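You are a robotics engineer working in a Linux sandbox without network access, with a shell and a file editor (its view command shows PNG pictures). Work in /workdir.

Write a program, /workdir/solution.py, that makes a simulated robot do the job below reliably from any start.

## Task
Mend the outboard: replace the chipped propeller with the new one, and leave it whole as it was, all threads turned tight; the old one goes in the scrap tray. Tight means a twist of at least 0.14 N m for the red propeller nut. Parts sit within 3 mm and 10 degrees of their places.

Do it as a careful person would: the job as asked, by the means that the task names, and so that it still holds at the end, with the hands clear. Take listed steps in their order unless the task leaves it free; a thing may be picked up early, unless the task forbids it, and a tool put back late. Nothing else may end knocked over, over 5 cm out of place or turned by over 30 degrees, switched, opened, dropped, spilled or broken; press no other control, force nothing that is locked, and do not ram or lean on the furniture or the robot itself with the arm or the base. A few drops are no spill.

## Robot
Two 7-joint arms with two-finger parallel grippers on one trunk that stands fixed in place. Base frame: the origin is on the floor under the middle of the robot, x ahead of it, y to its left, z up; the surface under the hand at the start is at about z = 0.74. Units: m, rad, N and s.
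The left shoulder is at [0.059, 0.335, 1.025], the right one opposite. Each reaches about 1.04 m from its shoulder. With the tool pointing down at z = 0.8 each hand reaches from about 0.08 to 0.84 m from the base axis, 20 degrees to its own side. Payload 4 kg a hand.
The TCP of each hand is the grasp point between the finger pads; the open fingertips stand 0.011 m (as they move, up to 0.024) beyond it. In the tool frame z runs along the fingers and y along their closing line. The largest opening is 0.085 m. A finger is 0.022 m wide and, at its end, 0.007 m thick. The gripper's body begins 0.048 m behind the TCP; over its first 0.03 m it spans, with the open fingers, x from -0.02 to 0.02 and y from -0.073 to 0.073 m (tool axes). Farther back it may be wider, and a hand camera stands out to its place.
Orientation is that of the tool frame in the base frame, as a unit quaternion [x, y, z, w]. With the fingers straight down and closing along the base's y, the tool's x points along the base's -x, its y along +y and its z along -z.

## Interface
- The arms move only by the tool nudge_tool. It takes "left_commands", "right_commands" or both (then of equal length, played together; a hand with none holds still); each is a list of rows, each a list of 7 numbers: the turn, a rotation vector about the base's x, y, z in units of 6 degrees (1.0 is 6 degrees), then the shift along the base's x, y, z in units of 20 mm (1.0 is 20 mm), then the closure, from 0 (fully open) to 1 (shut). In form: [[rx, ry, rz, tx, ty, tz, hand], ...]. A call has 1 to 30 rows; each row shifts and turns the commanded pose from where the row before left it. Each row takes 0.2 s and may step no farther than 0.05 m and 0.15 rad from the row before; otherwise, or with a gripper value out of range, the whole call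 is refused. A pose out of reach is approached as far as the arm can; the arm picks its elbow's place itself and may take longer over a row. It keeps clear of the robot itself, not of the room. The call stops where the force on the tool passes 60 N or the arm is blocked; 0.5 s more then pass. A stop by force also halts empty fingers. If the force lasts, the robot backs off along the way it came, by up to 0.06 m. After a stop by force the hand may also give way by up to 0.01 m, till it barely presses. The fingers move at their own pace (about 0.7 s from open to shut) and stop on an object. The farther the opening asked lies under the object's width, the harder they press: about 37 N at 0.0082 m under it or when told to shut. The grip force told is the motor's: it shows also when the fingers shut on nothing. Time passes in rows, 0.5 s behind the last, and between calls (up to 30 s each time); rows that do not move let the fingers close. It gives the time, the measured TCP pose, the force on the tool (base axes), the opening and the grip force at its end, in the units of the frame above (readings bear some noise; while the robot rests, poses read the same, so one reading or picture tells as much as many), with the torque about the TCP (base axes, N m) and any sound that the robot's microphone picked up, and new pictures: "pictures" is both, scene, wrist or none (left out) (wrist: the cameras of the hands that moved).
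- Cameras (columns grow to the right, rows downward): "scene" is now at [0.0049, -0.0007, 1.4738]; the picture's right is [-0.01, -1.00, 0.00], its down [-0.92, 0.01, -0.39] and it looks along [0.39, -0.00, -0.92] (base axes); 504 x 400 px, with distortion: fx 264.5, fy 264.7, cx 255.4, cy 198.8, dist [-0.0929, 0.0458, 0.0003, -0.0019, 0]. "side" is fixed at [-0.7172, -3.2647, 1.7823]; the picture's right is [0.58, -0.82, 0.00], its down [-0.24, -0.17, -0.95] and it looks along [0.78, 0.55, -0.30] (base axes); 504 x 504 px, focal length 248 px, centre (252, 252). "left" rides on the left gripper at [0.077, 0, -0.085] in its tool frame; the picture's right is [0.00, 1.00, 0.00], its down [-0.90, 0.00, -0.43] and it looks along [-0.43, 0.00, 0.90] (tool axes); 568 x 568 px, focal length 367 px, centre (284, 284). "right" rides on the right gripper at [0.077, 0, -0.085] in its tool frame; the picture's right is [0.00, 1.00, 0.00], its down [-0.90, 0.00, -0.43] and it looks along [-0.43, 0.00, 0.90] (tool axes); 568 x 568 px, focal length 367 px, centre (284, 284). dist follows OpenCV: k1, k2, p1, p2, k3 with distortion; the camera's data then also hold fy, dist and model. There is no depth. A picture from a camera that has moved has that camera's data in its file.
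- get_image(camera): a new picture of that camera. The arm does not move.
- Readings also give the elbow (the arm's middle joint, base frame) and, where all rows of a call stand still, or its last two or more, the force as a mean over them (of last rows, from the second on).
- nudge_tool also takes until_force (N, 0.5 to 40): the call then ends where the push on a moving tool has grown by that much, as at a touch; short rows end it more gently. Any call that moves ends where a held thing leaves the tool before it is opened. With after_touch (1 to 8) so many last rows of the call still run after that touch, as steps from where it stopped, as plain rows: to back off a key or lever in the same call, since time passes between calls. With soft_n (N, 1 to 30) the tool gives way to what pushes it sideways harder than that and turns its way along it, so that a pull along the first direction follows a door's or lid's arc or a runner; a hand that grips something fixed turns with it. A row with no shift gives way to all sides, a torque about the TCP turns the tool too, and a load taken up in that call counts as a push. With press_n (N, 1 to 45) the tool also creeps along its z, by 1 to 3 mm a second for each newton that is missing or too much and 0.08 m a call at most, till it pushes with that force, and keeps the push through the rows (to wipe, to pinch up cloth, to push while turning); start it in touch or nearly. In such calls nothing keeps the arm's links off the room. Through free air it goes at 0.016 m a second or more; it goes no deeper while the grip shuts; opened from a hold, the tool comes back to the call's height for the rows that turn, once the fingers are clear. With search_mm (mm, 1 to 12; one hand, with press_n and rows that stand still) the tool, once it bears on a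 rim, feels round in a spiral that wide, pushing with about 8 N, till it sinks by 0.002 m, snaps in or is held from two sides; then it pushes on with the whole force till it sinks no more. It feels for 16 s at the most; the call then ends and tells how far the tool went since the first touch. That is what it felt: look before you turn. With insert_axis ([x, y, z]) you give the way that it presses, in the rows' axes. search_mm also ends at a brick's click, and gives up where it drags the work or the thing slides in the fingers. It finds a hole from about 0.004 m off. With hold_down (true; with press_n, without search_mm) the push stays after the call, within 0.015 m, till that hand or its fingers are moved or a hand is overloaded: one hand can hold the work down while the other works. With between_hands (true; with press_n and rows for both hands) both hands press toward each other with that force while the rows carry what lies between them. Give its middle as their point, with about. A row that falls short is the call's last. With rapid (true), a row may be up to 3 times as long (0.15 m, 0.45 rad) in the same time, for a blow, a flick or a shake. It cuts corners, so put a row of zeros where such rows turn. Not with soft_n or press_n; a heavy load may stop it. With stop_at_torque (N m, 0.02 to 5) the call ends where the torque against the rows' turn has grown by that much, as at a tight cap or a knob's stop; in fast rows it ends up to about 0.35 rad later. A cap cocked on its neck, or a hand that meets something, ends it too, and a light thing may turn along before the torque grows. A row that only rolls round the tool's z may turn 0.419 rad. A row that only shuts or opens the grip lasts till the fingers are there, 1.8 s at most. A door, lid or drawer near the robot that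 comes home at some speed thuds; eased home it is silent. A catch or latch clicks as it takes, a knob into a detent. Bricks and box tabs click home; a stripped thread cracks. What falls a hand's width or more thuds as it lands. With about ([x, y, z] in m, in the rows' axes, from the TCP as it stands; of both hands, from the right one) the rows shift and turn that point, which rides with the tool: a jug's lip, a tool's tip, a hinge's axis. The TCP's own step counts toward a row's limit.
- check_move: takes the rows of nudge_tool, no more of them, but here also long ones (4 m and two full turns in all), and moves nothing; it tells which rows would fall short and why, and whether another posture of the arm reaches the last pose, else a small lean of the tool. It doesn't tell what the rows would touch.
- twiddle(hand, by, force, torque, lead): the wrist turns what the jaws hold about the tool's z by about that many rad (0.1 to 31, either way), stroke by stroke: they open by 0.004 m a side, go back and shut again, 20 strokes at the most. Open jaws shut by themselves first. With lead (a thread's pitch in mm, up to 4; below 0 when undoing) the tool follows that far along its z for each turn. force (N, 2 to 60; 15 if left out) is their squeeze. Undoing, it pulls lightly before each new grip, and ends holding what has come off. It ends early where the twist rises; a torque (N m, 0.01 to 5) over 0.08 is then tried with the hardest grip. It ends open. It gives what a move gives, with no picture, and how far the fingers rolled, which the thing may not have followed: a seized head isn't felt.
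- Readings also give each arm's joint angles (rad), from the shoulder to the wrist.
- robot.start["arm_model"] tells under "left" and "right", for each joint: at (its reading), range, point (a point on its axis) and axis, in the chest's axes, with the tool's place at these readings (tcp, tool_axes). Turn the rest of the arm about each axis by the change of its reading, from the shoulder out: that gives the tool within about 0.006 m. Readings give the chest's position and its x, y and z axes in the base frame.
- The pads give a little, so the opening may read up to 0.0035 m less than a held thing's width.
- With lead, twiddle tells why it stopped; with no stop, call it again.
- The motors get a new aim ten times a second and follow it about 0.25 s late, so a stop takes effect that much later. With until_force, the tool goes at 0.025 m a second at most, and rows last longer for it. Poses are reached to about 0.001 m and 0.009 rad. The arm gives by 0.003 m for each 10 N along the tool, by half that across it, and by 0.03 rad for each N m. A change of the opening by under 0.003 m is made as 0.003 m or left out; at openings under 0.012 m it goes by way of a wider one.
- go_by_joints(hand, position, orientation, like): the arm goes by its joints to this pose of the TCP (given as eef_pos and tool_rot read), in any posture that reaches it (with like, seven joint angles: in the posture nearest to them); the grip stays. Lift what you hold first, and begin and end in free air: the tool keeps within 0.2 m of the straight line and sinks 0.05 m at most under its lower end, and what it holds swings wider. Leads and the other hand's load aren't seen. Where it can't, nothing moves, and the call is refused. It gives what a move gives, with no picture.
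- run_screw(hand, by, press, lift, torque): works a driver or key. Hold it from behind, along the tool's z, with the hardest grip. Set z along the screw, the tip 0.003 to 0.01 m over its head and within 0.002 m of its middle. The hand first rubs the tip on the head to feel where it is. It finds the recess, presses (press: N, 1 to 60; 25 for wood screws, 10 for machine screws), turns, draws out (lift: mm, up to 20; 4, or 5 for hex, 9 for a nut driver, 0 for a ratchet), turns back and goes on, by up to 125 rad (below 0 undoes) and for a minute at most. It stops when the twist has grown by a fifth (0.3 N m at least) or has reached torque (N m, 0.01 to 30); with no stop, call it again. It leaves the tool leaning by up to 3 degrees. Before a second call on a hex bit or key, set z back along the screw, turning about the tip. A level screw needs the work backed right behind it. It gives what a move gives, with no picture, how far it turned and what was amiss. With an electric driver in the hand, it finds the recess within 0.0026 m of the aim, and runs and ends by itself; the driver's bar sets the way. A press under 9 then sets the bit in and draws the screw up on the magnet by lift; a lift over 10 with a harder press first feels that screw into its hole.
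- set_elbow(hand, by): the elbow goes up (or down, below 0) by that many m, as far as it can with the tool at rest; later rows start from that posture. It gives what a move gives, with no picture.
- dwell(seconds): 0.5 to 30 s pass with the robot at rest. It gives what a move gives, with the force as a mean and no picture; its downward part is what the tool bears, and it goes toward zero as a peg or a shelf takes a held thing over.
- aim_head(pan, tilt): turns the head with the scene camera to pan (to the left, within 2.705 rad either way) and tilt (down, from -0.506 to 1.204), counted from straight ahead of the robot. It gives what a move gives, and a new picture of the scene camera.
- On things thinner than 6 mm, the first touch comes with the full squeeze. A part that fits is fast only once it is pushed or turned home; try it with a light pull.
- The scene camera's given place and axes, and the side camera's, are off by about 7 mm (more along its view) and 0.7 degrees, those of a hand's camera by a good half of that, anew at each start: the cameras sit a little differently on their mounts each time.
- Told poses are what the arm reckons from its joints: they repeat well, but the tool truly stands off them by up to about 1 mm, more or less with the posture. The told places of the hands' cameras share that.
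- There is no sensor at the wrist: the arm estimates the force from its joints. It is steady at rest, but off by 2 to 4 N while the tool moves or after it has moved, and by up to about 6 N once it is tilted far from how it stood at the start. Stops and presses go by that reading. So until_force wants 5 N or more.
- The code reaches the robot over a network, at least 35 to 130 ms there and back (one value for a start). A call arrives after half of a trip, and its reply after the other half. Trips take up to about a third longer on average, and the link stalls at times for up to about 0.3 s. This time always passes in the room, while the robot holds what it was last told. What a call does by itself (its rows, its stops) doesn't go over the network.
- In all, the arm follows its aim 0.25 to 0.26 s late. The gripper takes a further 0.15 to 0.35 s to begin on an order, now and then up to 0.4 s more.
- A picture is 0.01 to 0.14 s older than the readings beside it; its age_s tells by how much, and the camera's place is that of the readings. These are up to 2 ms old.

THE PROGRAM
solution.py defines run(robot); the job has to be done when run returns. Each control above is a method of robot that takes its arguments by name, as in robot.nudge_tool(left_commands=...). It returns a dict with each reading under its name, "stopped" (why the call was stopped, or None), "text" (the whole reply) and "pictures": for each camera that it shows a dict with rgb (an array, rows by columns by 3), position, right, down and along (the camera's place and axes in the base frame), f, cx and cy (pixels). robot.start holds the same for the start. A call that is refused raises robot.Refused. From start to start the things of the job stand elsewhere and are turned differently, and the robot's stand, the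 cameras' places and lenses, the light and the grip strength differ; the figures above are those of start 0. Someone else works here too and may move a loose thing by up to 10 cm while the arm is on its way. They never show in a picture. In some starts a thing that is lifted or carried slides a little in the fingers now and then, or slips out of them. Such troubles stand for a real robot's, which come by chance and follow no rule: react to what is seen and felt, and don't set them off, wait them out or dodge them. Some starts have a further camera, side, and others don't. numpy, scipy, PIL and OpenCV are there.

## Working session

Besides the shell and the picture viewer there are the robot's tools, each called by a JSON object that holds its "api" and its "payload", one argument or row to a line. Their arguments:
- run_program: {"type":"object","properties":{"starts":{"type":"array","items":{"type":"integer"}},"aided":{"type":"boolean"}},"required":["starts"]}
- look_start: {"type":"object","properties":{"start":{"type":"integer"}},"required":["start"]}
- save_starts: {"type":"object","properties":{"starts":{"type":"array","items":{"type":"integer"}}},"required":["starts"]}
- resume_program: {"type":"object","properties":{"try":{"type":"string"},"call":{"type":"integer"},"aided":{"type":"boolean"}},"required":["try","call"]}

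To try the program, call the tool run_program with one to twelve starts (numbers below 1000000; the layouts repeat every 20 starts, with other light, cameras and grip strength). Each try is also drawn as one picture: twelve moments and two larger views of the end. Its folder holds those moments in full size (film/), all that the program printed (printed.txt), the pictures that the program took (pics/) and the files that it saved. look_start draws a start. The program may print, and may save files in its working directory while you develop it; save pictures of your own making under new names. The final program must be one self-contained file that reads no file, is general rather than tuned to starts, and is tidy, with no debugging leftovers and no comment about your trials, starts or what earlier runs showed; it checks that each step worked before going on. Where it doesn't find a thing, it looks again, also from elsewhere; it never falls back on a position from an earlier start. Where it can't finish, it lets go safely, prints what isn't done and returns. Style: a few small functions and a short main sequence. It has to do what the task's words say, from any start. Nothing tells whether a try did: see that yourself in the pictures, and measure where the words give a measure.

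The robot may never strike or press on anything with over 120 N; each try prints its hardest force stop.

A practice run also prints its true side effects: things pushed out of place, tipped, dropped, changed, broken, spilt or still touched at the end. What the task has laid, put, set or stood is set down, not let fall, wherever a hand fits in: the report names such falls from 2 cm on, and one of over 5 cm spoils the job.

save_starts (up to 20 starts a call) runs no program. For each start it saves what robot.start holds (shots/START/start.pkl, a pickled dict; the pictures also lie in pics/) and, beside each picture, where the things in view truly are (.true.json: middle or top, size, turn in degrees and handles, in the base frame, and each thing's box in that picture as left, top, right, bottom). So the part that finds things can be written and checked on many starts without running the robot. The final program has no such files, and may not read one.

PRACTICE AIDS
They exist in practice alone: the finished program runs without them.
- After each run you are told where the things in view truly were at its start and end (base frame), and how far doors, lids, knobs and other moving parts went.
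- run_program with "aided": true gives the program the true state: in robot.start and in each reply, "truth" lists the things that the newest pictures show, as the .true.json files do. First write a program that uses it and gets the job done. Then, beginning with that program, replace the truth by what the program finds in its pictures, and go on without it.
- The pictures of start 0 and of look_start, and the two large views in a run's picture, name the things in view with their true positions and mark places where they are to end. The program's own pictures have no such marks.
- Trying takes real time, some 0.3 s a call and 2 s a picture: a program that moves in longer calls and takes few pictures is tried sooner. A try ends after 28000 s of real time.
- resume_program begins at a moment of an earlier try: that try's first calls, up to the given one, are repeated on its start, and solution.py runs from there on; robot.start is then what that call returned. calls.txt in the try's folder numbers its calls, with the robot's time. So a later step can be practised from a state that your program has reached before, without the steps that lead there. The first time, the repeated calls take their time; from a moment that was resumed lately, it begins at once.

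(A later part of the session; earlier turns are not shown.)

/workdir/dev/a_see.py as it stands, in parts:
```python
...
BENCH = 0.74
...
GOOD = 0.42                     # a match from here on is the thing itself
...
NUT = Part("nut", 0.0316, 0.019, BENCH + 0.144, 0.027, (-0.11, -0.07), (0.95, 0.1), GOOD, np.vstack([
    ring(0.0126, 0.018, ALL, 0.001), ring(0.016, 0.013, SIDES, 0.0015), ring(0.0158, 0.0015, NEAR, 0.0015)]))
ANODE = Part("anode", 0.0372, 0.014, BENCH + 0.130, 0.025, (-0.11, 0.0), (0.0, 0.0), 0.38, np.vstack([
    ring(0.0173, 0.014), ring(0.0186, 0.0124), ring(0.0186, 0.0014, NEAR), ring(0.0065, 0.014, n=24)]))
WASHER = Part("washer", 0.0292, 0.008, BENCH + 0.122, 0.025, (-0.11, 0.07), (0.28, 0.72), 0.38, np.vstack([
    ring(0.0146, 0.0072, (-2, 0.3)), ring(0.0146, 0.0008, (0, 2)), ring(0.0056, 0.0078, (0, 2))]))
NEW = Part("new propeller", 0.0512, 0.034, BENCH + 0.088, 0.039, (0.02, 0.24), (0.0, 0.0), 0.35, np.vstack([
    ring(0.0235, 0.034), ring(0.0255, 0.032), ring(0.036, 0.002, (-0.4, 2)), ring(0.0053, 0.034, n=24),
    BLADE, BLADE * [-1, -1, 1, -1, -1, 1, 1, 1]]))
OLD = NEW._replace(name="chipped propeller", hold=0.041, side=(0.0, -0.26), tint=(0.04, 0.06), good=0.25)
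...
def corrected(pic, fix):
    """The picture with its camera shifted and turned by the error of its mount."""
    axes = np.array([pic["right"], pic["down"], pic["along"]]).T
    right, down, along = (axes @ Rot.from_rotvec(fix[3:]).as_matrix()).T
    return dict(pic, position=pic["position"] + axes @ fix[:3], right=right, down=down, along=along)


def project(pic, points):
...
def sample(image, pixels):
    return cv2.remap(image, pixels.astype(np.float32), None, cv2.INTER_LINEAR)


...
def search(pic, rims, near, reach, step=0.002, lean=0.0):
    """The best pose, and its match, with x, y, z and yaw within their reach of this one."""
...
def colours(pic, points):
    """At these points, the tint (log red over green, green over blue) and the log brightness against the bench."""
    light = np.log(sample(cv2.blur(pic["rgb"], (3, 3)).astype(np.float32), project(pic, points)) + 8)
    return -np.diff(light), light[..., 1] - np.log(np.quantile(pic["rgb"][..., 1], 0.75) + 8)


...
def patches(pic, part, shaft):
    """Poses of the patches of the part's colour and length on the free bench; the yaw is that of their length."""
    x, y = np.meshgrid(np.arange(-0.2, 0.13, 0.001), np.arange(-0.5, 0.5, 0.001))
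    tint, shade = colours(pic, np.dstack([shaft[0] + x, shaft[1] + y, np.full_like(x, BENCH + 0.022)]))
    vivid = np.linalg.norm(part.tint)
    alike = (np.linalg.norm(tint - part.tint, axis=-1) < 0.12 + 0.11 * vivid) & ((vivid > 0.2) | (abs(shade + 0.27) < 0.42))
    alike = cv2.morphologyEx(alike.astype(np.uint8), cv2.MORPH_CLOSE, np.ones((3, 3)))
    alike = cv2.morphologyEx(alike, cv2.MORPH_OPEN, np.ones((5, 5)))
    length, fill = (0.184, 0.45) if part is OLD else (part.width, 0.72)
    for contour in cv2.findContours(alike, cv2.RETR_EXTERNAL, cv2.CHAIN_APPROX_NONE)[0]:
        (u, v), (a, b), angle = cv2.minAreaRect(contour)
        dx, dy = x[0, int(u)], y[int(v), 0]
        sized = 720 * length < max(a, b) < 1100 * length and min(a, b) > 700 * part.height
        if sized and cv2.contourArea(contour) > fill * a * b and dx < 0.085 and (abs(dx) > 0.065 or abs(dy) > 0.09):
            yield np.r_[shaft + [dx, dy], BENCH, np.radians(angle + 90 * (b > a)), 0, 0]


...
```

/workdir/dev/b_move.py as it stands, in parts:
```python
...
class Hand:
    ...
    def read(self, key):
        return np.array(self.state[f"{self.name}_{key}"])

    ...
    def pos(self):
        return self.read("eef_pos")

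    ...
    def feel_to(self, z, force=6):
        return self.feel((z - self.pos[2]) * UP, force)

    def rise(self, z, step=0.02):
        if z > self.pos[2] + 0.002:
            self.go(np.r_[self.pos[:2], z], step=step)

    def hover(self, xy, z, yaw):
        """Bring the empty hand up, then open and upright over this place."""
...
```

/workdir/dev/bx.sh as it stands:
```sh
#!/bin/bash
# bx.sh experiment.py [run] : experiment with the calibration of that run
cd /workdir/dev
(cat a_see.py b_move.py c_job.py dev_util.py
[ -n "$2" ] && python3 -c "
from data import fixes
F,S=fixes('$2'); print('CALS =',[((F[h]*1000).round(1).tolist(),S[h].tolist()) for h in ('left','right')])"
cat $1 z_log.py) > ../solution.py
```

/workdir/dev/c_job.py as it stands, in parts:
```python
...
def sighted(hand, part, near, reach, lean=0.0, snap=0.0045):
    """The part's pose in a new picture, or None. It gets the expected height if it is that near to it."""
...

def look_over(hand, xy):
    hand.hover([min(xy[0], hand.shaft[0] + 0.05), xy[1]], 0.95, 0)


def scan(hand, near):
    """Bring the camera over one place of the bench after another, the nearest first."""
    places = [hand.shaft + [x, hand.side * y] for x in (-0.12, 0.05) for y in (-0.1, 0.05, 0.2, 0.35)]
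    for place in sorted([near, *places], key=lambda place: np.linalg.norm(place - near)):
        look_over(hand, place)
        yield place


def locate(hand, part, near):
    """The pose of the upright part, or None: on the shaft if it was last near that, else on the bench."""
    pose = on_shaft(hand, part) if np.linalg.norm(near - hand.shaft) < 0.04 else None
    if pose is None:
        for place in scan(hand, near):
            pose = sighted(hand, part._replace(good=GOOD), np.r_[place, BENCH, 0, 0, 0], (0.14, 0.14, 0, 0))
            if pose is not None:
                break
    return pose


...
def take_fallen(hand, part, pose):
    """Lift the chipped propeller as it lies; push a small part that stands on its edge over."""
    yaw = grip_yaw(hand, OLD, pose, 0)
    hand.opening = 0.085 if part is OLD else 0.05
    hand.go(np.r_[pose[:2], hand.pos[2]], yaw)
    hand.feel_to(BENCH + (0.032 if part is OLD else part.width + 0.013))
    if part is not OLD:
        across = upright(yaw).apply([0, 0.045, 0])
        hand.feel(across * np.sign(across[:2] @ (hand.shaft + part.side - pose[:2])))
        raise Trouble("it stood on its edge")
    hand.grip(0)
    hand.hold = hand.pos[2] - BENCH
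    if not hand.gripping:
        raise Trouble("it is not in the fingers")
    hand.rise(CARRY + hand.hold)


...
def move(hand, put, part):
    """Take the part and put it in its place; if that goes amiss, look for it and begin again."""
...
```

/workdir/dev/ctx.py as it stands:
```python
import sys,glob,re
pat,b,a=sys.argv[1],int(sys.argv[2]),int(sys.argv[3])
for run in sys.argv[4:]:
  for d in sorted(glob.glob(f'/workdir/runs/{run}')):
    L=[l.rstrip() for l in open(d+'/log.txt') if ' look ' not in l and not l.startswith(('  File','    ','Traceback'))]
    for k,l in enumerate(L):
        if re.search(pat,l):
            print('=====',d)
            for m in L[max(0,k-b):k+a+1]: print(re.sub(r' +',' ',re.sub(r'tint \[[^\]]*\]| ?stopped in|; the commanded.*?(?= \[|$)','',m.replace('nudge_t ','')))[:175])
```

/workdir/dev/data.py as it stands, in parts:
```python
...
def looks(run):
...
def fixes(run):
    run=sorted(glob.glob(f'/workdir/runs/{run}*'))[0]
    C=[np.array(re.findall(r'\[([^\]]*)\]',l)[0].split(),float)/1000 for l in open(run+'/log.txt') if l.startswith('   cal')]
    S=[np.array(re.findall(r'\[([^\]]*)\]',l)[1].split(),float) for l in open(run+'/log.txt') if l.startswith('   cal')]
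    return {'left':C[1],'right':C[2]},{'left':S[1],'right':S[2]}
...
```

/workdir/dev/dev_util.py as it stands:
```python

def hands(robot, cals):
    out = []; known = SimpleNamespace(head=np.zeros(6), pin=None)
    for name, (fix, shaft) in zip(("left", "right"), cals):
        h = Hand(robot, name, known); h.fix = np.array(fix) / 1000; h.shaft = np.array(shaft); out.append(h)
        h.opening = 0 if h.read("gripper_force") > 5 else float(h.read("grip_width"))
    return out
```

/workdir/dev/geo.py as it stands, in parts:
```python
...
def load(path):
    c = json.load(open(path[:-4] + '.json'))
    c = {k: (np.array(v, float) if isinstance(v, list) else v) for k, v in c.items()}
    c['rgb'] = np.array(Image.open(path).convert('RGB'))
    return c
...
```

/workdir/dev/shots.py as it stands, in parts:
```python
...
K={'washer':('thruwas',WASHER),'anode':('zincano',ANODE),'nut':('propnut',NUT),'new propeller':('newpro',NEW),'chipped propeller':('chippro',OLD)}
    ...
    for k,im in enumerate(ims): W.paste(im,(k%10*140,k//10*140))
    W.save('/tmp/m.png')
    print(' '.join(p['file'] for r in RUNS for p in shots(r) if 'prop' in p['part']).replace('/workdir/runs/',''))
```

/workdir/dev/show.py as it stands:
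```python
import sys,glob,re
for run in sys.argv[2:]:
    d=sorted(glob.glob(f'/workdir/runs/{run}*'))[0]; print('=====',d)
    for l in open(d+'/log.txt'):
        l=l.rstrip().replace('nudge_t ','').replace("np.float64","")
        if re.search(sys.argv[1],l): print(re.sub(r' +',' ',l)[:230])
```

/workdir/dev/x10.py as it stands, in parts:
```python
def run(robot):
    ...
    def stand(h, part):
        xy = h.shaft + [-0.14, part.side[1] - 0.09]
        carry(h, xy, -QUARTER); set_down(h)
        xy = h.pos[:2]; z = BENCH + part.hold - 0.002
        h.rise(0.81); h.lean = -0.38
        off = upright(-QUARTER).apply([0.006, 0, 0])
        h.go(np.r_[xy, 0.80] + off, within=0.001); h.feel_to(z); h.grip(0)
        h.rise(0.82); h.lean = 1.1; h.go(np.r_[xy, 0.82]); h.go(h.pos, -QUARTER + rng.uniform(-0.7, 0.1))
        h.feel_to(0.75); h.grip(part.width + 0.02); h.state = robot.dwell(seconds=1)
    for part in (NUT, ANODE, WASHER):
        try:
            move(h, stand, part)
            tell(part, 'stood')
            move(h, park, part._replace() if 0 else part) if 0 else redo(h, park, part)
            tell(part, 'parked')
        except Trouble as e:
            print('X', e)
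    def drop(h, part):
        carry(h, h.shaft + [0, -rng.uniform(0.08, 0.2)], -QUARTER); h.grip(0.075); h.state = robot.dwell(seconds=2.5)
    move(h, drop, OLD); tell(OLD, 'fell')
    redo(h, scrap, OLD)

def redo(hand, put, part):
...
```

```bash
cd /workdir/dev; python3 ctx.py '^nut: the right' 7 0 042_start3 | head -9 | cut -c1-190; python3 ctx.py '^nut: (it st|some)' 9 0 042_start6 | cut -c1-190;  python3 ctx.py '^The chipped' 6 0 042_start7 | head -8 | cut -c1-190; python3 show.py '^X|^nut|^anod|^wash|^chip' 042_start7 042_start17 042_start18 | cut -c1-70 | uniq -c | tr '\n' ';'
```

```text
===== /workdir/runs/042_start3
#95 t398 r [0.6737, -0.3554, 0.9486] [-0.1 0. 0. ] F [0.7, 0.6, -2.0] w 0.0852 0.1 E 1.2731
 locate nut 0.31 tcp [-132.6 130. 208.6] z 0.74 yaw 63.0 tilt 0.0 col False (0.83, -1.17) err ([331.6, -79.7, -6.5], 'yaw', -176.0, 'tilt', 86)
#97 t403 r [0.6724, 0.0037, 0.9491] [-0. -0.1 0.1] F [0.1, 2.2, -1.9] w 0.0852 0.0 E 1.16 ['right hand out of reach, approached as far as the arm can: row 13 (row 13: joint 4 
#98 t404 r [0.6711, 0.0103, 0.9491] [-0.1 -0.6 0. ] F [-0.4, -0.2, -0.7] w 0.0852 0.0 E 1.1629 ['right hand out of reach, approached as far as the arm can: row 1 (row 1: joint
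#99 t404 r [0.6695, 0.0173, 0.9485] [-0.1 -0.6 0.6] F [-0.7, 1.5, -1.7] w 0.0852 0.1 E 1.16 ['right hand out of reach, approached as far as the arm can: row 1 (row 1: joint 4 
#100 t405 r [0.6689, 0.0203, 0.9482] [-0.1 -0.7 0.6] F [0.0, 0.8, -1.0] w 0.0852 0.0 E 1.16 ['right hand out of reach, approached as far as the arm can: row 1 (row 1: joint 4 
#101 t406 r [0.6681, 0.0243, 0.948] [-0.1 -0.9 0.7] F [0.3, 0.4, -1.4] w 0.0852 0.1 E 1.16 ['right hand out of reach, approached as far as the arm can: row 1 (row 1: joint 4 a
nut: the right hand did not get to
===== /workdir/runs/042_start6
 locate nut 0.43 tcp [-109.8 31.9 210.7] z 0.74 yaw -66.0 tilt 0.0 col False (0.83, -1.37) err ([309.5, 128.1, -6.5], 'yaw', -173.0, 'tilt', 86)
#99 t401 r [0.302, 0.096, 0.9497] [0.2 0. 0. ] F [-1.2, -0.4, 1.3] w 0.0852 0.1 E 1.232
 locate nut 0.31 tcp [-72.6 -52.6 209.7] z 0.74 yaw 63.0 tilt 0.0 col False (0.73, -0.53) err ([100.8, 192.7, -6.5], 'yaw', -173.0, 'tilt', 86)
#101 t407 r [0.4727, -0.3547, 0.9496] [-0.3 -0. -0.2] F [-1.4, -0.7, 1.8] w 0.0852 0.1 E 1.2141
 locate nut 0.29 tcp [-90.5 106.6 209.2] z 0.74 yaw -50.0 tilt 0.0 col False (0.82, -1.43) err ([289.8, -100.5, -6.5], 'yaw', -173.0, 'tilt', 86)
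#103 t413 r [0.4727, 0.0965, 0.9496] [0.2 0.2 0.1] F [-0.8, -2.0, 0.4] w 0.0852 0.1 E 1.2128
 locate nut 0.45 tcp [-116.9 -33.7 209.1] z 0.74 yaw -32.0 tilt 0.0 col True (0.11, -1.41) err ([314.9, 212.7, -6.5], 'yaw', -173.0, 'tilt', 86)
#105 t420 r [0.5882, 0.0644, 0.9495] [-151.6 0. 0. ] F [0.8, -0.9, 1.6] w 0.05 0.1 E 1.219
#106 t422 r {'until_force': 10} [0.5884, 0.0642, 0.9162] [-151.6 0. 0. ] F [-1.4, 0.4, 1.4] w 0.05 0.0 E 1.2082 STOP row 9 (right hand): the force on the tool changed by as mu
nut: something is in the hand's way
===== /workdir/runs/042_start6
#138 t496 r [0.472, -0.0538, 0.9507] [0.2 0.1 0.1] F [0.4, -0.4, 1.5] w 0.0852 0.1 E 1.2551
#140 t498 r [0.3027, 0.0957, 0.9495] [-0.3 -0.3 -0.1] F [-1.1, -1.2, 1.4] w 0.0852 0.2 E 1.2759
#142 t502 r [0.4724, -0.2038, 0.9503] [-0.2 0.3 0.2] F [-1.1, 0.0, 1.4] w 0.0852 0.1 E 1.253
#144 t504 r [0.3022, -0.0534, 0.9503] [ 0.2 -0.3 -0.1] F [-0.1, -2.1, 2.0] w 0.0852 0.0 E 1.3129
#146 t506 r [0.2739, -0.1465, 0.9503] [0.2 0. 0. ] F [0.9, -1.6, 1.1] w 0.0852 0.1 E 1.3188
 patch [ 0.273 -0.146 0.74 3.142 0. 0. ] [ 0.27126738 -0.14701891 0.74 3.14159265 0. 0. ]
#148 t508 r [0.271, -0.1467, 0.9501] [-0.3 0.1 -0.1] F [0.3, -0.7, 1.3] w 0.0504 0.0 E 1.3211
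#149 t515 r {'until_force': 6} [0.2709, -0.1465, 0.7854] [-0.3 0.1 -0.1] F [0.2, -0.6, 1.8] w 0.0504 0.1 E 1.251
#150 t520 r {'until_force': 6} [0.2706, -0.1008, 0.7855] [-0.3 0.1 -0.1] F [0.8, -0.8, 3.2] w 0.0504 0.1 E 1.2431
nut: it stood on its edge
===== /workdir/runs/042_start6
 locate nut 0.41 tcp [ 27.5 1.7 209.1] z 0.74 yaw -66.0 tilt 0.0 col False (0.76, -0.64) err ([170.4, 215.4, -6.5], 'yaw', -178.0, 'tilt', 86)
#169 t560 r [0.4723, -0.3543, 0.9507] [0.1 0.1 0.1] F [-0.4, -1.4, 1.9] w 0.0852 0.0 E 1.2689
 locate nut 0.31 tcp [-136.9 126.7 210.7] z 0.74 yaw 66.0 tilt 0.0 col False (0.79, -1.44) err ([334.5, -108.9, -6.5], 'yaw', -178.0, 'tilt', 86)
#171 t565 r [0.2713, -0.1007, 0.9497] [-0. -0.1 0.2] F [-0.2, -0.9, 2.2] w 0.0852 0.1 E 1.365
#173 t566 r [0.272, -0.1156, 0.9499] [ 0.1 -0.1 -0.2] F [-0.9, -1.4, 2.0] w 0.0852 0.1 E 1.365
 patch [ 0.272 -0.116 0.74 3.142 0. 0. ] [ 0.27226738 -0.11701891 0.74 3.14159265 0. 0. ]
#175 t568 r [0.2722, -0.1169, 0.9499] [ 0.1 -0.1 -0.3] F [0.2, -0.4, 1.4] w 0.0504 0.0 E 1.3659
#176 t575 r {'until_force': 6} [0.2727, -0.1172, 0.7848] [ 0.1 -0.1 0.1] F [0.0, -2.3, 2.3] w 0.0504 0.1 E 1.303
#177 t580 r {'until_force': 6} [0.2726, -0.0713, 0.7851] [ 0.1 -0.1 0.1] F [0.4, -1.0, 2.1] w 0.0504 0.2 E 1.2931
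nut: it stood on its edge
===== /workdir/runs/042_start7
#274 t736 r [0.2823, -0.0192, 0.9598] [-135.6 0.2 0.4] F [1.4, -1.6, 0.1] w 0.0853 0.1 E 1.4301
#275 t737 r [0.2809, -0.017, 0.9598] [-135.1 0.3 -0.2] F [1.3, -0.5, 1.4] w 0.0853 0.0 E 1.4301 ['right hand out of reach, approached as far as the arm can: row 2 (row 2: join
#276 t738 r [0.2797, -0.0157, 0.9601] [-135.1 0.3 -0.2] F [1.2, -0.2, 0.2] w 0.0853 0.0 E 1.4301 ['right hand out of reach, approached as far as the arm can: row 2 (row 2: joi
#277 t739 r [0.2788, -0.0147, 0.9601] [-134.6 0.3 -0.2] F [2.0, -0.6, 1.0] w 0.0853 0.1 E 1.4301 ['right hand out of reach, approached as far as the arm can: row 2 (row 2: joi
#278 t740 r [0.2779, -0.0134, 0.9599] [-134.6 0.3 -0.1] F [1.8, -0.5, 0.3] w 0.0853 0.1 E 1.4299 ['right hand out of reach, approached as far as the arm can: row 2 (row 2: joi
#279 t741 r [0.2779, -0.0112, 0.9601] [-134.1 0.2 -0.2] F [1.8, -1.7, 1.7] w 0.0853 0.1 E 1.4291 ['right hand out of reach, approached as far as the arm can: row 2 (row 2: joi
The chipped propeller: the right hand did not get to [ 0.423 -0.005 0.96 ]: None.
      1 ===== /workdir/runs/042_start7;      1 X stood nut ([-132.0, -143.0, 16.0], 86);      1 nut: it is nowhere to be seen;      1 X parked nut ([-132.0, -143.0, 16.0], 86);      1 X the anode did not get to its place;      1 X the right hand did not get to [ 0.288 -0.024 0.95 ]: None;      1 ===== /workdir/runs/042_start17;      1 X stood nut ([-131.0, -142.0, 16.0], 86);      4 nut: it stood on its edge;      1 X parked nut ([-129.0, -90.0, 9.0], 180);      1 X stood anod ([-139.0, -93.0, 37.0], 93);      1 anod: it stood on its edge;      2 anod: something is in the fingers' w;      1 X parked anod ([-111.0, 0.0, 7.0], 0);      1 X the washer did not get to its place;      1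 X fell chip None;      1 chip: it has slipped from the finger;      1 ===== /workdir/runs/042_start18;      1 X stood nut ([-132.0, -140.0, 16.0], 86);      4 nut: it stood on its edge;      1 X parked nut ([-129.0, -79.0, 16.0], 86);      1 X stood anod ([-129.0, -119.0, 7.0], 180);      1 X parked anod None;      1 X the washer did not get to its place;      1 X fell chip ([30.0, -173.0, 35.0], 25);      1 chip: it has slipped from the finger;Exception ignored on flushing sys.stdout:
BrokenPipeError: [Errno 32] Broken pipe
```

```bash
cd /workdir/dev; python3 ctx.py '^chip: it has' 7 12 042_start18 | cut -c1-175; python3 ctx.py "^The washer: something" 4 0 042_start18 | head -12 | cut -c1-175; grep -h "look" ../runs/042_start18/log.txt | sed -n '62p' | cut -c1-400;  grep -m2 "out of reach" ../runs/042_start7/log.txt | cut -c150-400
```

```text
===== /workdir/runs/042_start18
#484 t1298 r [0.472, -0.0977, 0.9496] [-0.2 0.3 0.1] F [0.7, -0.7, 1.7] w 0.0852 0.0 E 1.3082
#486 t1300 r [0.5128, -0.123, 0.9496] [-0.1 -0.2 -0.2] F [0.6, -0.9, 1.5] w 0.0852 0.0 E 1.298
 patch [ 0.513 -0.124 0.74 0.255 0. 0. ] [ 0.51151741 -0.11955617 0.74 0.69473823 0. 0. ]
#488 t1305 r [0.5115, -0.1192, 0.9504] [-140. -0.1 -0.3] F [0.1, -0.4, 0.1] w 0.0852 0.1 E 1.3662
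#489 t1313 r {'until_force': 6} [0.5112, -0.1198, 0.7811] [-140. -0.2 -0.2] F [-0.8, -1.3, 2.6] w 0.0852 0.0 E 1.303 STOP row 30 (right hand): the force on the tool changed by
#490 t1315 r [0.5128, -0.1173, 0.7908] [-140.4 0.3 -0. ] F [-1.0, -2.1, 19.0] w 0.0512 23.7 E 1.3068
#491 t1316 r [0.5112, -0.1201, 0.8207] [-140. 0. -0.1] F [-0.9, -1.2, 0.8] w 0.0316 1.6 E 1.3233 STOP row 4 (right hand): the held thing left the tool
chip: it has slipped from the finger
#492 t1318 r [0.5111, -0.1202, 0.8204] [-139.9 -0.1 -0.1] F [-0.1, -1.1, 0.9] w 0.052 0.1 E 1.322
#493 t1321 r [0.5114, -0.1194, 0.9507] [-139.9 0.1 0. ] F [0.6, -0.1, 0.4] w 0.052 0.1 E 1.369
#494 t1326 r [0.5113, -0.12, 0.9497] [-0.2 0.3 -0. ] F [-0.2, -1.1, -0.2] w 0.0848 0.1 E 1.2981
 locate chipped propeller 0.31 tcp [ 18.8 -20. 209.8] z 0.74 yaw -17.0 tilt 0.0 col False (0.49, -0.5) err ([0.2, -3.9, -15.0], 'yaw', -143.0, 'tilt', 15)
#496 t1330 r [0.5222, -0.1545, 0.9507] [-0.2 -0.2 0.1] F [0.2, -0.7, 0.7] w 0.0848 0.1 E 1.301
 locate chipped propeller 0.28 tcp [ 31.5 16.9 210.6] z 0.74 yaw 34.0 tilt 0.0 col True (0.02, -0.38) err ([0.6, -1.1, -15.0], 'yaw', -143.0, 'tilt', 15)
#498 t1334 r [0.5225, -0.0042, 0.9501] [ 0.3 0. -0.1] F [0.1, -1.0, -0.3] w 0.0848 0.0 E 1.2729
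 locate chipped propeller 0.28 tcp [ 32. -139.8 210.4] z 0.74 yaw 35.0 tilt 0.0 col True (0.04, -0.53) err ([0.4, -8.6, -15.0], 'yaw', -143.0, 'tilt', 15)
#500 t1339 r [0.3526, -0.1547, 0.9496] [ 0.3 -0.1 -0.1] F [-0.6, 0.4, 0.3] w 0.0848 0.0 E 1.361
 locate chipped propeller 0.31 tcp [-144.6 15. 209.9] z 0.74 yaw 31.0 tilt 0.0 col True (0.01, -0.34) err ([6.5, -3.2, -15.0], 'yaw', -143.0, 'tilt', 15)
#502 t1344 r [0.5231, -0.3046, 0.9504] [-0.1 0.2 0.1] F [0.3, -0.6, 1.4] w 0.0848 0.1 E 1.2941
 locate chipped propeller 0.18 tcp [ 95.7 -11.3 210.8] z 0.74 yaw -81.0 tilt 0.0 col False (0.35, -0.82) err ([-64.5, -179.3, -15.0], 'yaw', -143.0, 'tilt', 15)
===== /workdir/runs/042_start18
 grasp washer 0.61 tcp [-0.8 0.2 61.2] z 0.7388 yaw 84.0 tilt 0.0 col True (0.03, -1.32) err []
#386 t1046 r [0.319, 0.0199, 0.795] [-0.1 0.2 0.2] F [0.1, -0.4, 0.6] w 0.0468 0.0 E 1.2718
#387 t1047 r [0.318, 0.0212, 0.795] [ 0.5 -0.5 -0.3] F [-0.2, -0.3, 0.7] w 0.0468 0.0 E 1.273
#388 t1050 r {'until_force': 6} [0.3173, 0.0212, 0.7799] [ 0.3 -0.2 -0.5] F [-0.3, -0.6, 2.3] w 0.0472 0.3 E 1.266 STOP row 11 (right hand): the force on the tool changed by a
The washer: something is in the fingers' way.
===== /workdir/runs/042_start18
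#394 t1066 r {'until_force': 10} [0.3193, 0.0197, 0.7995] [-45.5 -0. -0.1] F [0.2, -1.7, 0.7] w 0.0468 0.0 E 1.312
 grasp washer 0.74 tcp [ 1.3 -0.2 59.5] z 0.74 yaw -26.0 tilt 0.0 col True (0.19, -1.26) err []
#396 t1068 r [0.3185, 0.0208, 0.7953] [-46.1 0.1 -0. ] F [-0.3, -1.0, 1.3] w 0.0472 0.0 E 1.3098
#397 t1072 r {'until_force': 6} [0.3184, 0.0206, 0.7755] [-46. -0. 0.3] F [0.0, -1.3, 1.9] w 0.0472 0.2 E 1.3011 STOP row 14 (right hand): the force on the tool changed by as 
The washer: something is in the fingers' way.
#229 look r [0.2465, -0.0713, 0.8852] TRUTH []
 far as the arm can: row 8 (row 8: joint 4 at its end (1 is at the shoulder); short by 0.0 m and 0.052 rad)']
r as the arm can: row 2 (row 2: joint 4 at its end (1 is at the shoulder); short by 0.002 m and 0.052 rad)']
```

```bash
cd /workdir/dev; grep -E "^#27[59] " ../runs/042_start7/log.txt | cut -c130-400; grep -o "joint [0-9] at its end" ../runs/042_start[67]/log.txt | uniq -c | head; python3 - <<'E'
import re
L=[l for l in open('/workdir/runs/042_start7/log.txt') if l.startswith('#') and ' look ' not in l and 'aim_head' not in l]
k=[i for i,l in enumerate(L) if re.search('joint [1237] at',l)]
for l in L[k[0]-4:k[0]+2]: print(re.sub(' +',' ',l)[:230].rstrip())
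E
```

```text
f reach, approached as far as the arm can: row 2 (row 2: joint 5, 7 at its end (1 is at the shoulder); short by 0.003 m and 0.035 rad)']
of reach, approached as far as the arm can: row 2 (row 2: joint 5, 7 at its end (1 is at the shoulder); short by 0.005 m and 0.052 rad)']
     36 ../runs/042_start6/log.txt:joint 4 at its end
     23 ../runs/042_start7/log.txt:joint 4 at its endTraceback (most recent call last):
  File "<stdin>", line 4, in <module>
IndexError: list index out of range
```

```bash
cd /workdir/dev; python3 - <<'E'
c=open('c_job.py').read()
c=c.replace('''def look_over(hand, xy):
    hand.hover([min(xy[0], hand.shaft[0] + 0.05), xy[1]], 0.95, 0)
''','''def look_over(hand, xy):
    """Bring the camera as near to this place as the arm and the leaflet allow."""
    with suppress(Trouble):
        hand.hover([min(xy[0], hand.shaft[0] + 0.05), xy[1]], 0.95, 0)
''')
c=c.replace('''        for place in scan(hand, near):
            pose = sighted(hand, part._replace(good=GOOD), np.r_[place, BENCH, 0, 0, 0], (0.14, 0.14, 0, 0))
''','''        for x, y in scan(hand, near):
            x = x if part is NEW else hand.shaft[0] - 0.055     # the leaflet behind has pictures of the parts
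            pose = sighted(hand, part._replace(good=GOOD), np.array([x, y, BENCH, 0, 0, 0]), (0.14, 0.14, 0, 0))
''')
c=c.replace('''    hand.feel_to(BENCH + (0.032 if part is OLD else part.width + 0.013))
''','''    if hand.feel_to(BENCH + (0.032 if part is OLD else part.width + 0.013)):
        hand.rise(hand.pos[2] + 0.006)
''')
open('c_job.py','w').write(c)
x=open('x10.py').read()
x=x.replace("xy = h.shaft + [-0.14, part.side[1] - 0.09]","xy = h.shaft + [-0.13, -0.2 if part is ANODE else -0.15]")
x=x.replace("    for part in (NUT, ANODE, WASHER):","    move(h, park, NUT)\n    for part in (ANODE, WASHER):")
x=x.replace("move(h, park, part._replace() if 0 else part) if 0 else redo(h, park, part)","redo(h, park, part)")
open('x10.py','w').write(x)
E
./bx.sh x10.py; python3 - <<'E'
import json,glob
for k in range(20):
    for f in glob.glob(f'/workdir/shots/{k}/pics/*scene.true.json'):
        T=json.load(open(f)); T=T if isinstance(T,list) else T.get('things',T)
        print(k,[t['centre'][:2] for t in T if 'nut' in t['name'] and 'centre' in t],end='; ')
E
```

```text
0 [[0.423, -0.055]]; 1 [[0.423, 0.095]]; 2 [[0.473, 0.045]]; 3 [[0.623, -0.005]]; 4 [[0.473, 0.095]]; 5 [[0.423, -0.005]]; 6 [[0.423, -0.005]]; 7 [[0.423, -0.005]]; 8 [[0.523, -0.055]]; 9 [[0.473, 0.045]]; 10 [[0.473, -0.105]]; 11 [[0.473, 0.045]]; 12 [[0.423, -0.005]]; 13 [[0.423, -0.105]]; 14 [[0.473, 0.045]]; 15 [[0.423, -0.055]]; 16 [[0.473, 0.045]]; 17 [[0.473, -0.005]]; 18 [[0.473, 0.045]]; 19 [[0.473, -0.105]]; 
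```

{"api": "run_program", "payload": {
  "starts": [3,8,17],
  "aided": true
}}

```text
start 3: the program ran to its end; ended at 785 s after 281 calls; force stops 0; side effects: none; picture: runs/043_start3/film.png
truly, at the start (base frame, m): new propeller middle [0.564, 0.236, 0.757], turned -41.0 degrees; brass thrust washer middle [0.623, -0.005, 0.866], turned -90.0 degrees; zinc anode middle [0.623, -0.005, 0.877], turned -90.0 degrees; red propeller nut middle [0.623, -0.005, 0.893], turned -90.0 degrees; chipped propeller middle [0.623, -0.005, 0.845], turned -90.0 degrees; scrap tray top [0.623, -0.267, 0.743], turned 90.0 degrees
truly, at the end (base frame, m): new propeller middle [0.564, 0.236, 0.757], turned -41.0 degrees; brass thrust washer middle [0.511, 0.065, 0.744], turned 33.0 degrees; zinc anode middle [0.495, -0.188, 0.759], turned 169.0 degrees; red propeller nut middle [0.514, -0.075, 0.749], turned -90.0 degrees; chipped propeller middle [0.617, -0.273, 0.761], turned -87.0 degrees; scrap tray top [0.623, -0.267, 0.743], turned 90.0 degrees; scrap tray middle [0.623, -0.267, 0.755], turned -90.0 degrees; decoy wing middle [0.516, -0.66, 0.759], turned 0.0 degrees
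X stood anod ([-127.0, -185.0, 19.0], 90)
anod: it is nowhere to be seen
X parked anod ([-127.0, -185.0, 19.0], 90)
X stood wash ([-133.0, -149.0, 4.0], 180)
wash: it has slipped from the finger
X parked wash ([-113.0, 69.0, 4.0], 180)
X fell chip ([-6.0, -180.0, 33.0], 20)

start 8: the program ran to its end; ended at 820 s after 296 calls; force stops 0; side effects: chipped propeller was dropped, not set down; picture: runs/043_start8/film.png
truly, at the start (base frame, m): new propeller middle [0.471, 0.16, 0.757], turned -113.0 degrees; brass thrust washer middle [0.523, -0.055, 0.866], turned -90.0 degrees; zinc anode middle [0.523, -0.055, 0.877], turned -90.0 degrees; red propeller nut middle [0.523, -0.055, 0.893], turned -90.0 degrees; chipped propeller middle [0.523, -0.055, 0.845], turned -90.0 degrees; scrap tray top [0.523, -0.317, 0.743], turned 90.0 degrees; scrap tray middle [0.523, -0.317, 0.755], turned -90.0 degrees
truly, at the end (base frame, m): new propeller middle [0.471, 0.16, 0.757], turned -113.0 degrees; brass thrust washer middle [0.412, 0.014, 0.744], turned -180.0 degrees; zinc anode middle [0.411, -0.056, 0.747], turned 90.0 degrees; red propeller nut middle [0.365, -0.099, 0.749], turned -89.0 degrees; chipped propeller middle [0.597, -0.163, 0.764], turned -119.0 degrees; scrap tray top [0.528, -0.319, 0.743], turned 89.0 degrees; scrap tray middle [0.528, -0.319, 0.755], turned -91.0 degrees; decoy wing middle [0.416, -0.71, 0.759], turned 0.0 degrees; distributor cap middle [0.613, 0.57, 0.79], turned -90.0 degrees
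X stood anod ([-130.0, -183.0, 19.0], 90)
anod: it stood on its edge
X parked anod ([-113.0, -1.0, 7.0], 0)
X stood wash ([-131.0, -130.0, 15.0], 90)
wash: it stood on its edge
X parked wash ([-112.0, 69.0, 4.0], 0)
X fell chip ([73.0, -108.0, 24.0], 164)
chip: it is nowhere to be seen

start 17: the program ran to its end; ended at 1025 s after 364 calls; force stops 0; side effects: none; picture: runs/043_start17/film.png
truly, at the start (base frame, m): new propeller middle [0.466, 0.205, 0.757], turned 102.0 degrees; zinc anode middle [0.473, -0.005, 0.877], turned -90.0 degrees; red propeller nut middle [0.473, -0.005, 0.893], turned -90.0 degrees; chipped propeller middle [0.473, -0.005, 0.845], turned -90.0 degrees; scrap tray top [0.473, -0.267, 0.743], turned 90.0 degrees; scrap tray middle [0.473, -0.267, 0.755], turned -90.0 degrees
truly, at the end (base frame, m): new propeller middle [0.466, 0.205, 0.757], turned 102.0 degrees; brass thrust washer middle [0.364, 0.065, 0.744], turned 64.0 degrees; zinc anode middle [0.364, -0.003, 0.747], turned 75.0 degrees; red propeller nut middle [0.363, -0.071, 0.749], turned -89.0 degrees; chipped propeller middle [0.472, -0.269, 0.761], turned -92.0 degrees; scrap tray top [0.474, -0.261, 0.743], turned 90.0 degrees; scrap tray middle [0.474, -0.261, 0.755], turned -90.0 degrees; distributor cap middle [0.563, 0.62, 0.79], turned -90.0 degrees; remote receiver middle [0.613, -0.57, 0.752], turned 0.0 degrees; decoy wing middle [0.366, -0.66, 0.759], turned 0.0 degrees
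X stood anod ([-125.0, -184.0, 19.0], 90)
anod: it stood on its edge
X parked anod ([-109.0, 1.0, 7.0], 0)
The washer: the right hand did not get to [ 0.343 -0.154  0.819]: None.
The washer: it stood on its edge.
The washer: something is in the fingers' way.
X stood wash ([-127.0, -131.0, 15.0], 90)
wash: it stood on its edge
wash: something is in the fingers' w
X parked wash ([-109.0, 69.0, 4.0], 0)
X fell chip ([23.0, -175.0, 34.0], 23)
```

```bash
cd /workdir/dev; cat > t14.py <<'E'
from shots import *
from PIL import Image
np.set_printoptions(suppress=True,linewidth=200,precision=3)
ims=[]
for r,nm,lo,hi in (('043_start3','anode',90,150),('043_start8','chipped propeller',255,300)):
    F,S=fixes(r); key,part=K[nm]; n=0
    for p in looks(r):
        T=p['T'].get(key)
        if not lo<p['n']<hi or T is None or T[2]<45: continue
        p=corrected(p,F['right']); u,v=project(p,T[0])
        if not (60<u<508 and 60<v<380) or n>3: continue
        n+=1
        o=np.arange(-0.1,0.1,0.001)*(1 if part is OLD else 0.3); x,y=np.meshgrid(o,o)
        g=np.dstack([T[0][0]+x,T[0][1]+y,np.full_like(x,BENCH+0.022)])
        tint,shade=colours(p,g); c=slice(85,115)
        print(r,p['n'],np.median(tint[c,c],axis=(0,1)),np.quantile(shade[c,c],[0.1,0.5,0.9]),[(q[:2]-T[0][:2]).round(3) for q in patches(p,part,S['right'])])
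        al=(np.linalg.norm(tint - part.tint, axis=-1) < 0.125) & (abs(shade + 0.27) < 0.42)
        ims.append(np.vstack([sample(p['rgb'],project(p,g)),np.dstack([al*255]*3).astype(np.uint8)]))
Image.fromarray(np.hstack(ims)).save('/tmp/m.png')
E
python3 t14.py
```

```text
043_start3 98 [0.057 0.047] [-0.137 -0.052 -0.022] []
043_start3 100 [0.06  0.049] [-0.124 -0.043 -0.019] []
043_start3 102 [0.067 0.053] [-0.134 -0.062 -0.05 ] []
043_start3 104 [0.137 0.157] [-0.329 -0.305 -0.065] []
043_start8 266 [0.013 0.019] [-0.25  -0.085 -0.071] []
043_start8 268 [0.013 0.019] [-0.765 -0.176 -0.151] []
043_start8 270 [0.015 0.02 ] [-0.7   -0.075 -0.056] [array([0.009, 0.011])]
043_start8 272 [0.013 0.019] [-0.737 -0.095 -0.08 ] []
```

View /tmp/m.png

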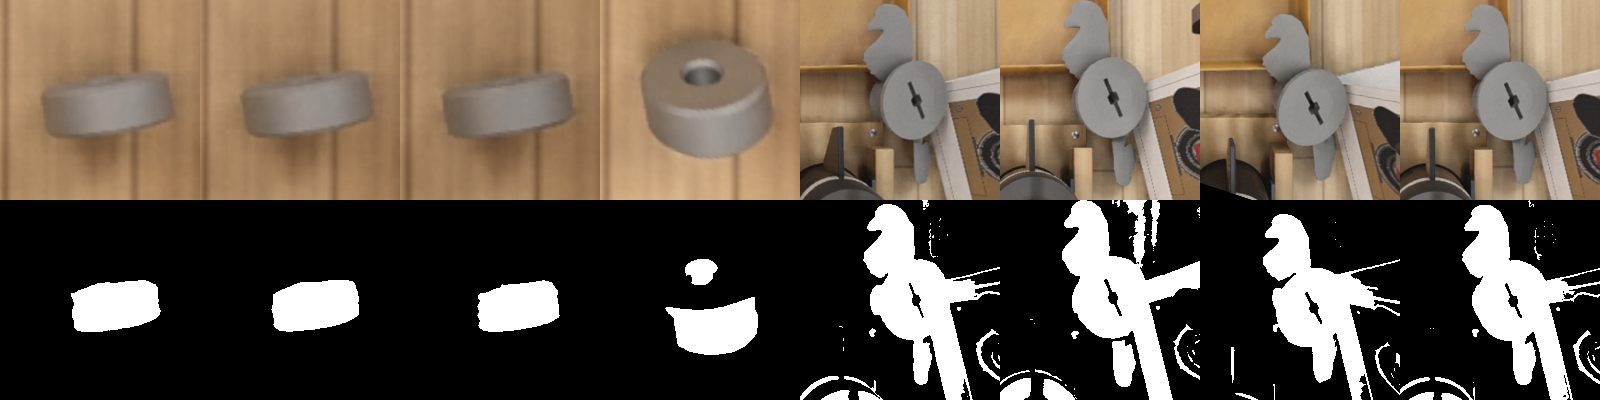

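```bash
cd /workdir/dev; python3 - <<'E'
a=open('a_see.py').read()
a=a.replace("    length, fill = (0.184, 0.45) if part is OLD else (part.width, 0.72)\n","    shortest, longest, fill = (135, 200, 0.45) if part is OLD else (600 * part.width, 1100 * part.width, 0.72)\n")
a=a.replace("sized = 720 * length < max(a, b) < 1100 * length and","sized = shortest < max(a, b) < longest and")
open('a_see.py','w').write(a)
E
cat a_see.py b_move.py c_job.py z_log.py > ../solution.py; sed -i 's/        print("The new propeller is on, the nut.*/        print("Done.")/' ../solution.py
```

```text
(no output)
```

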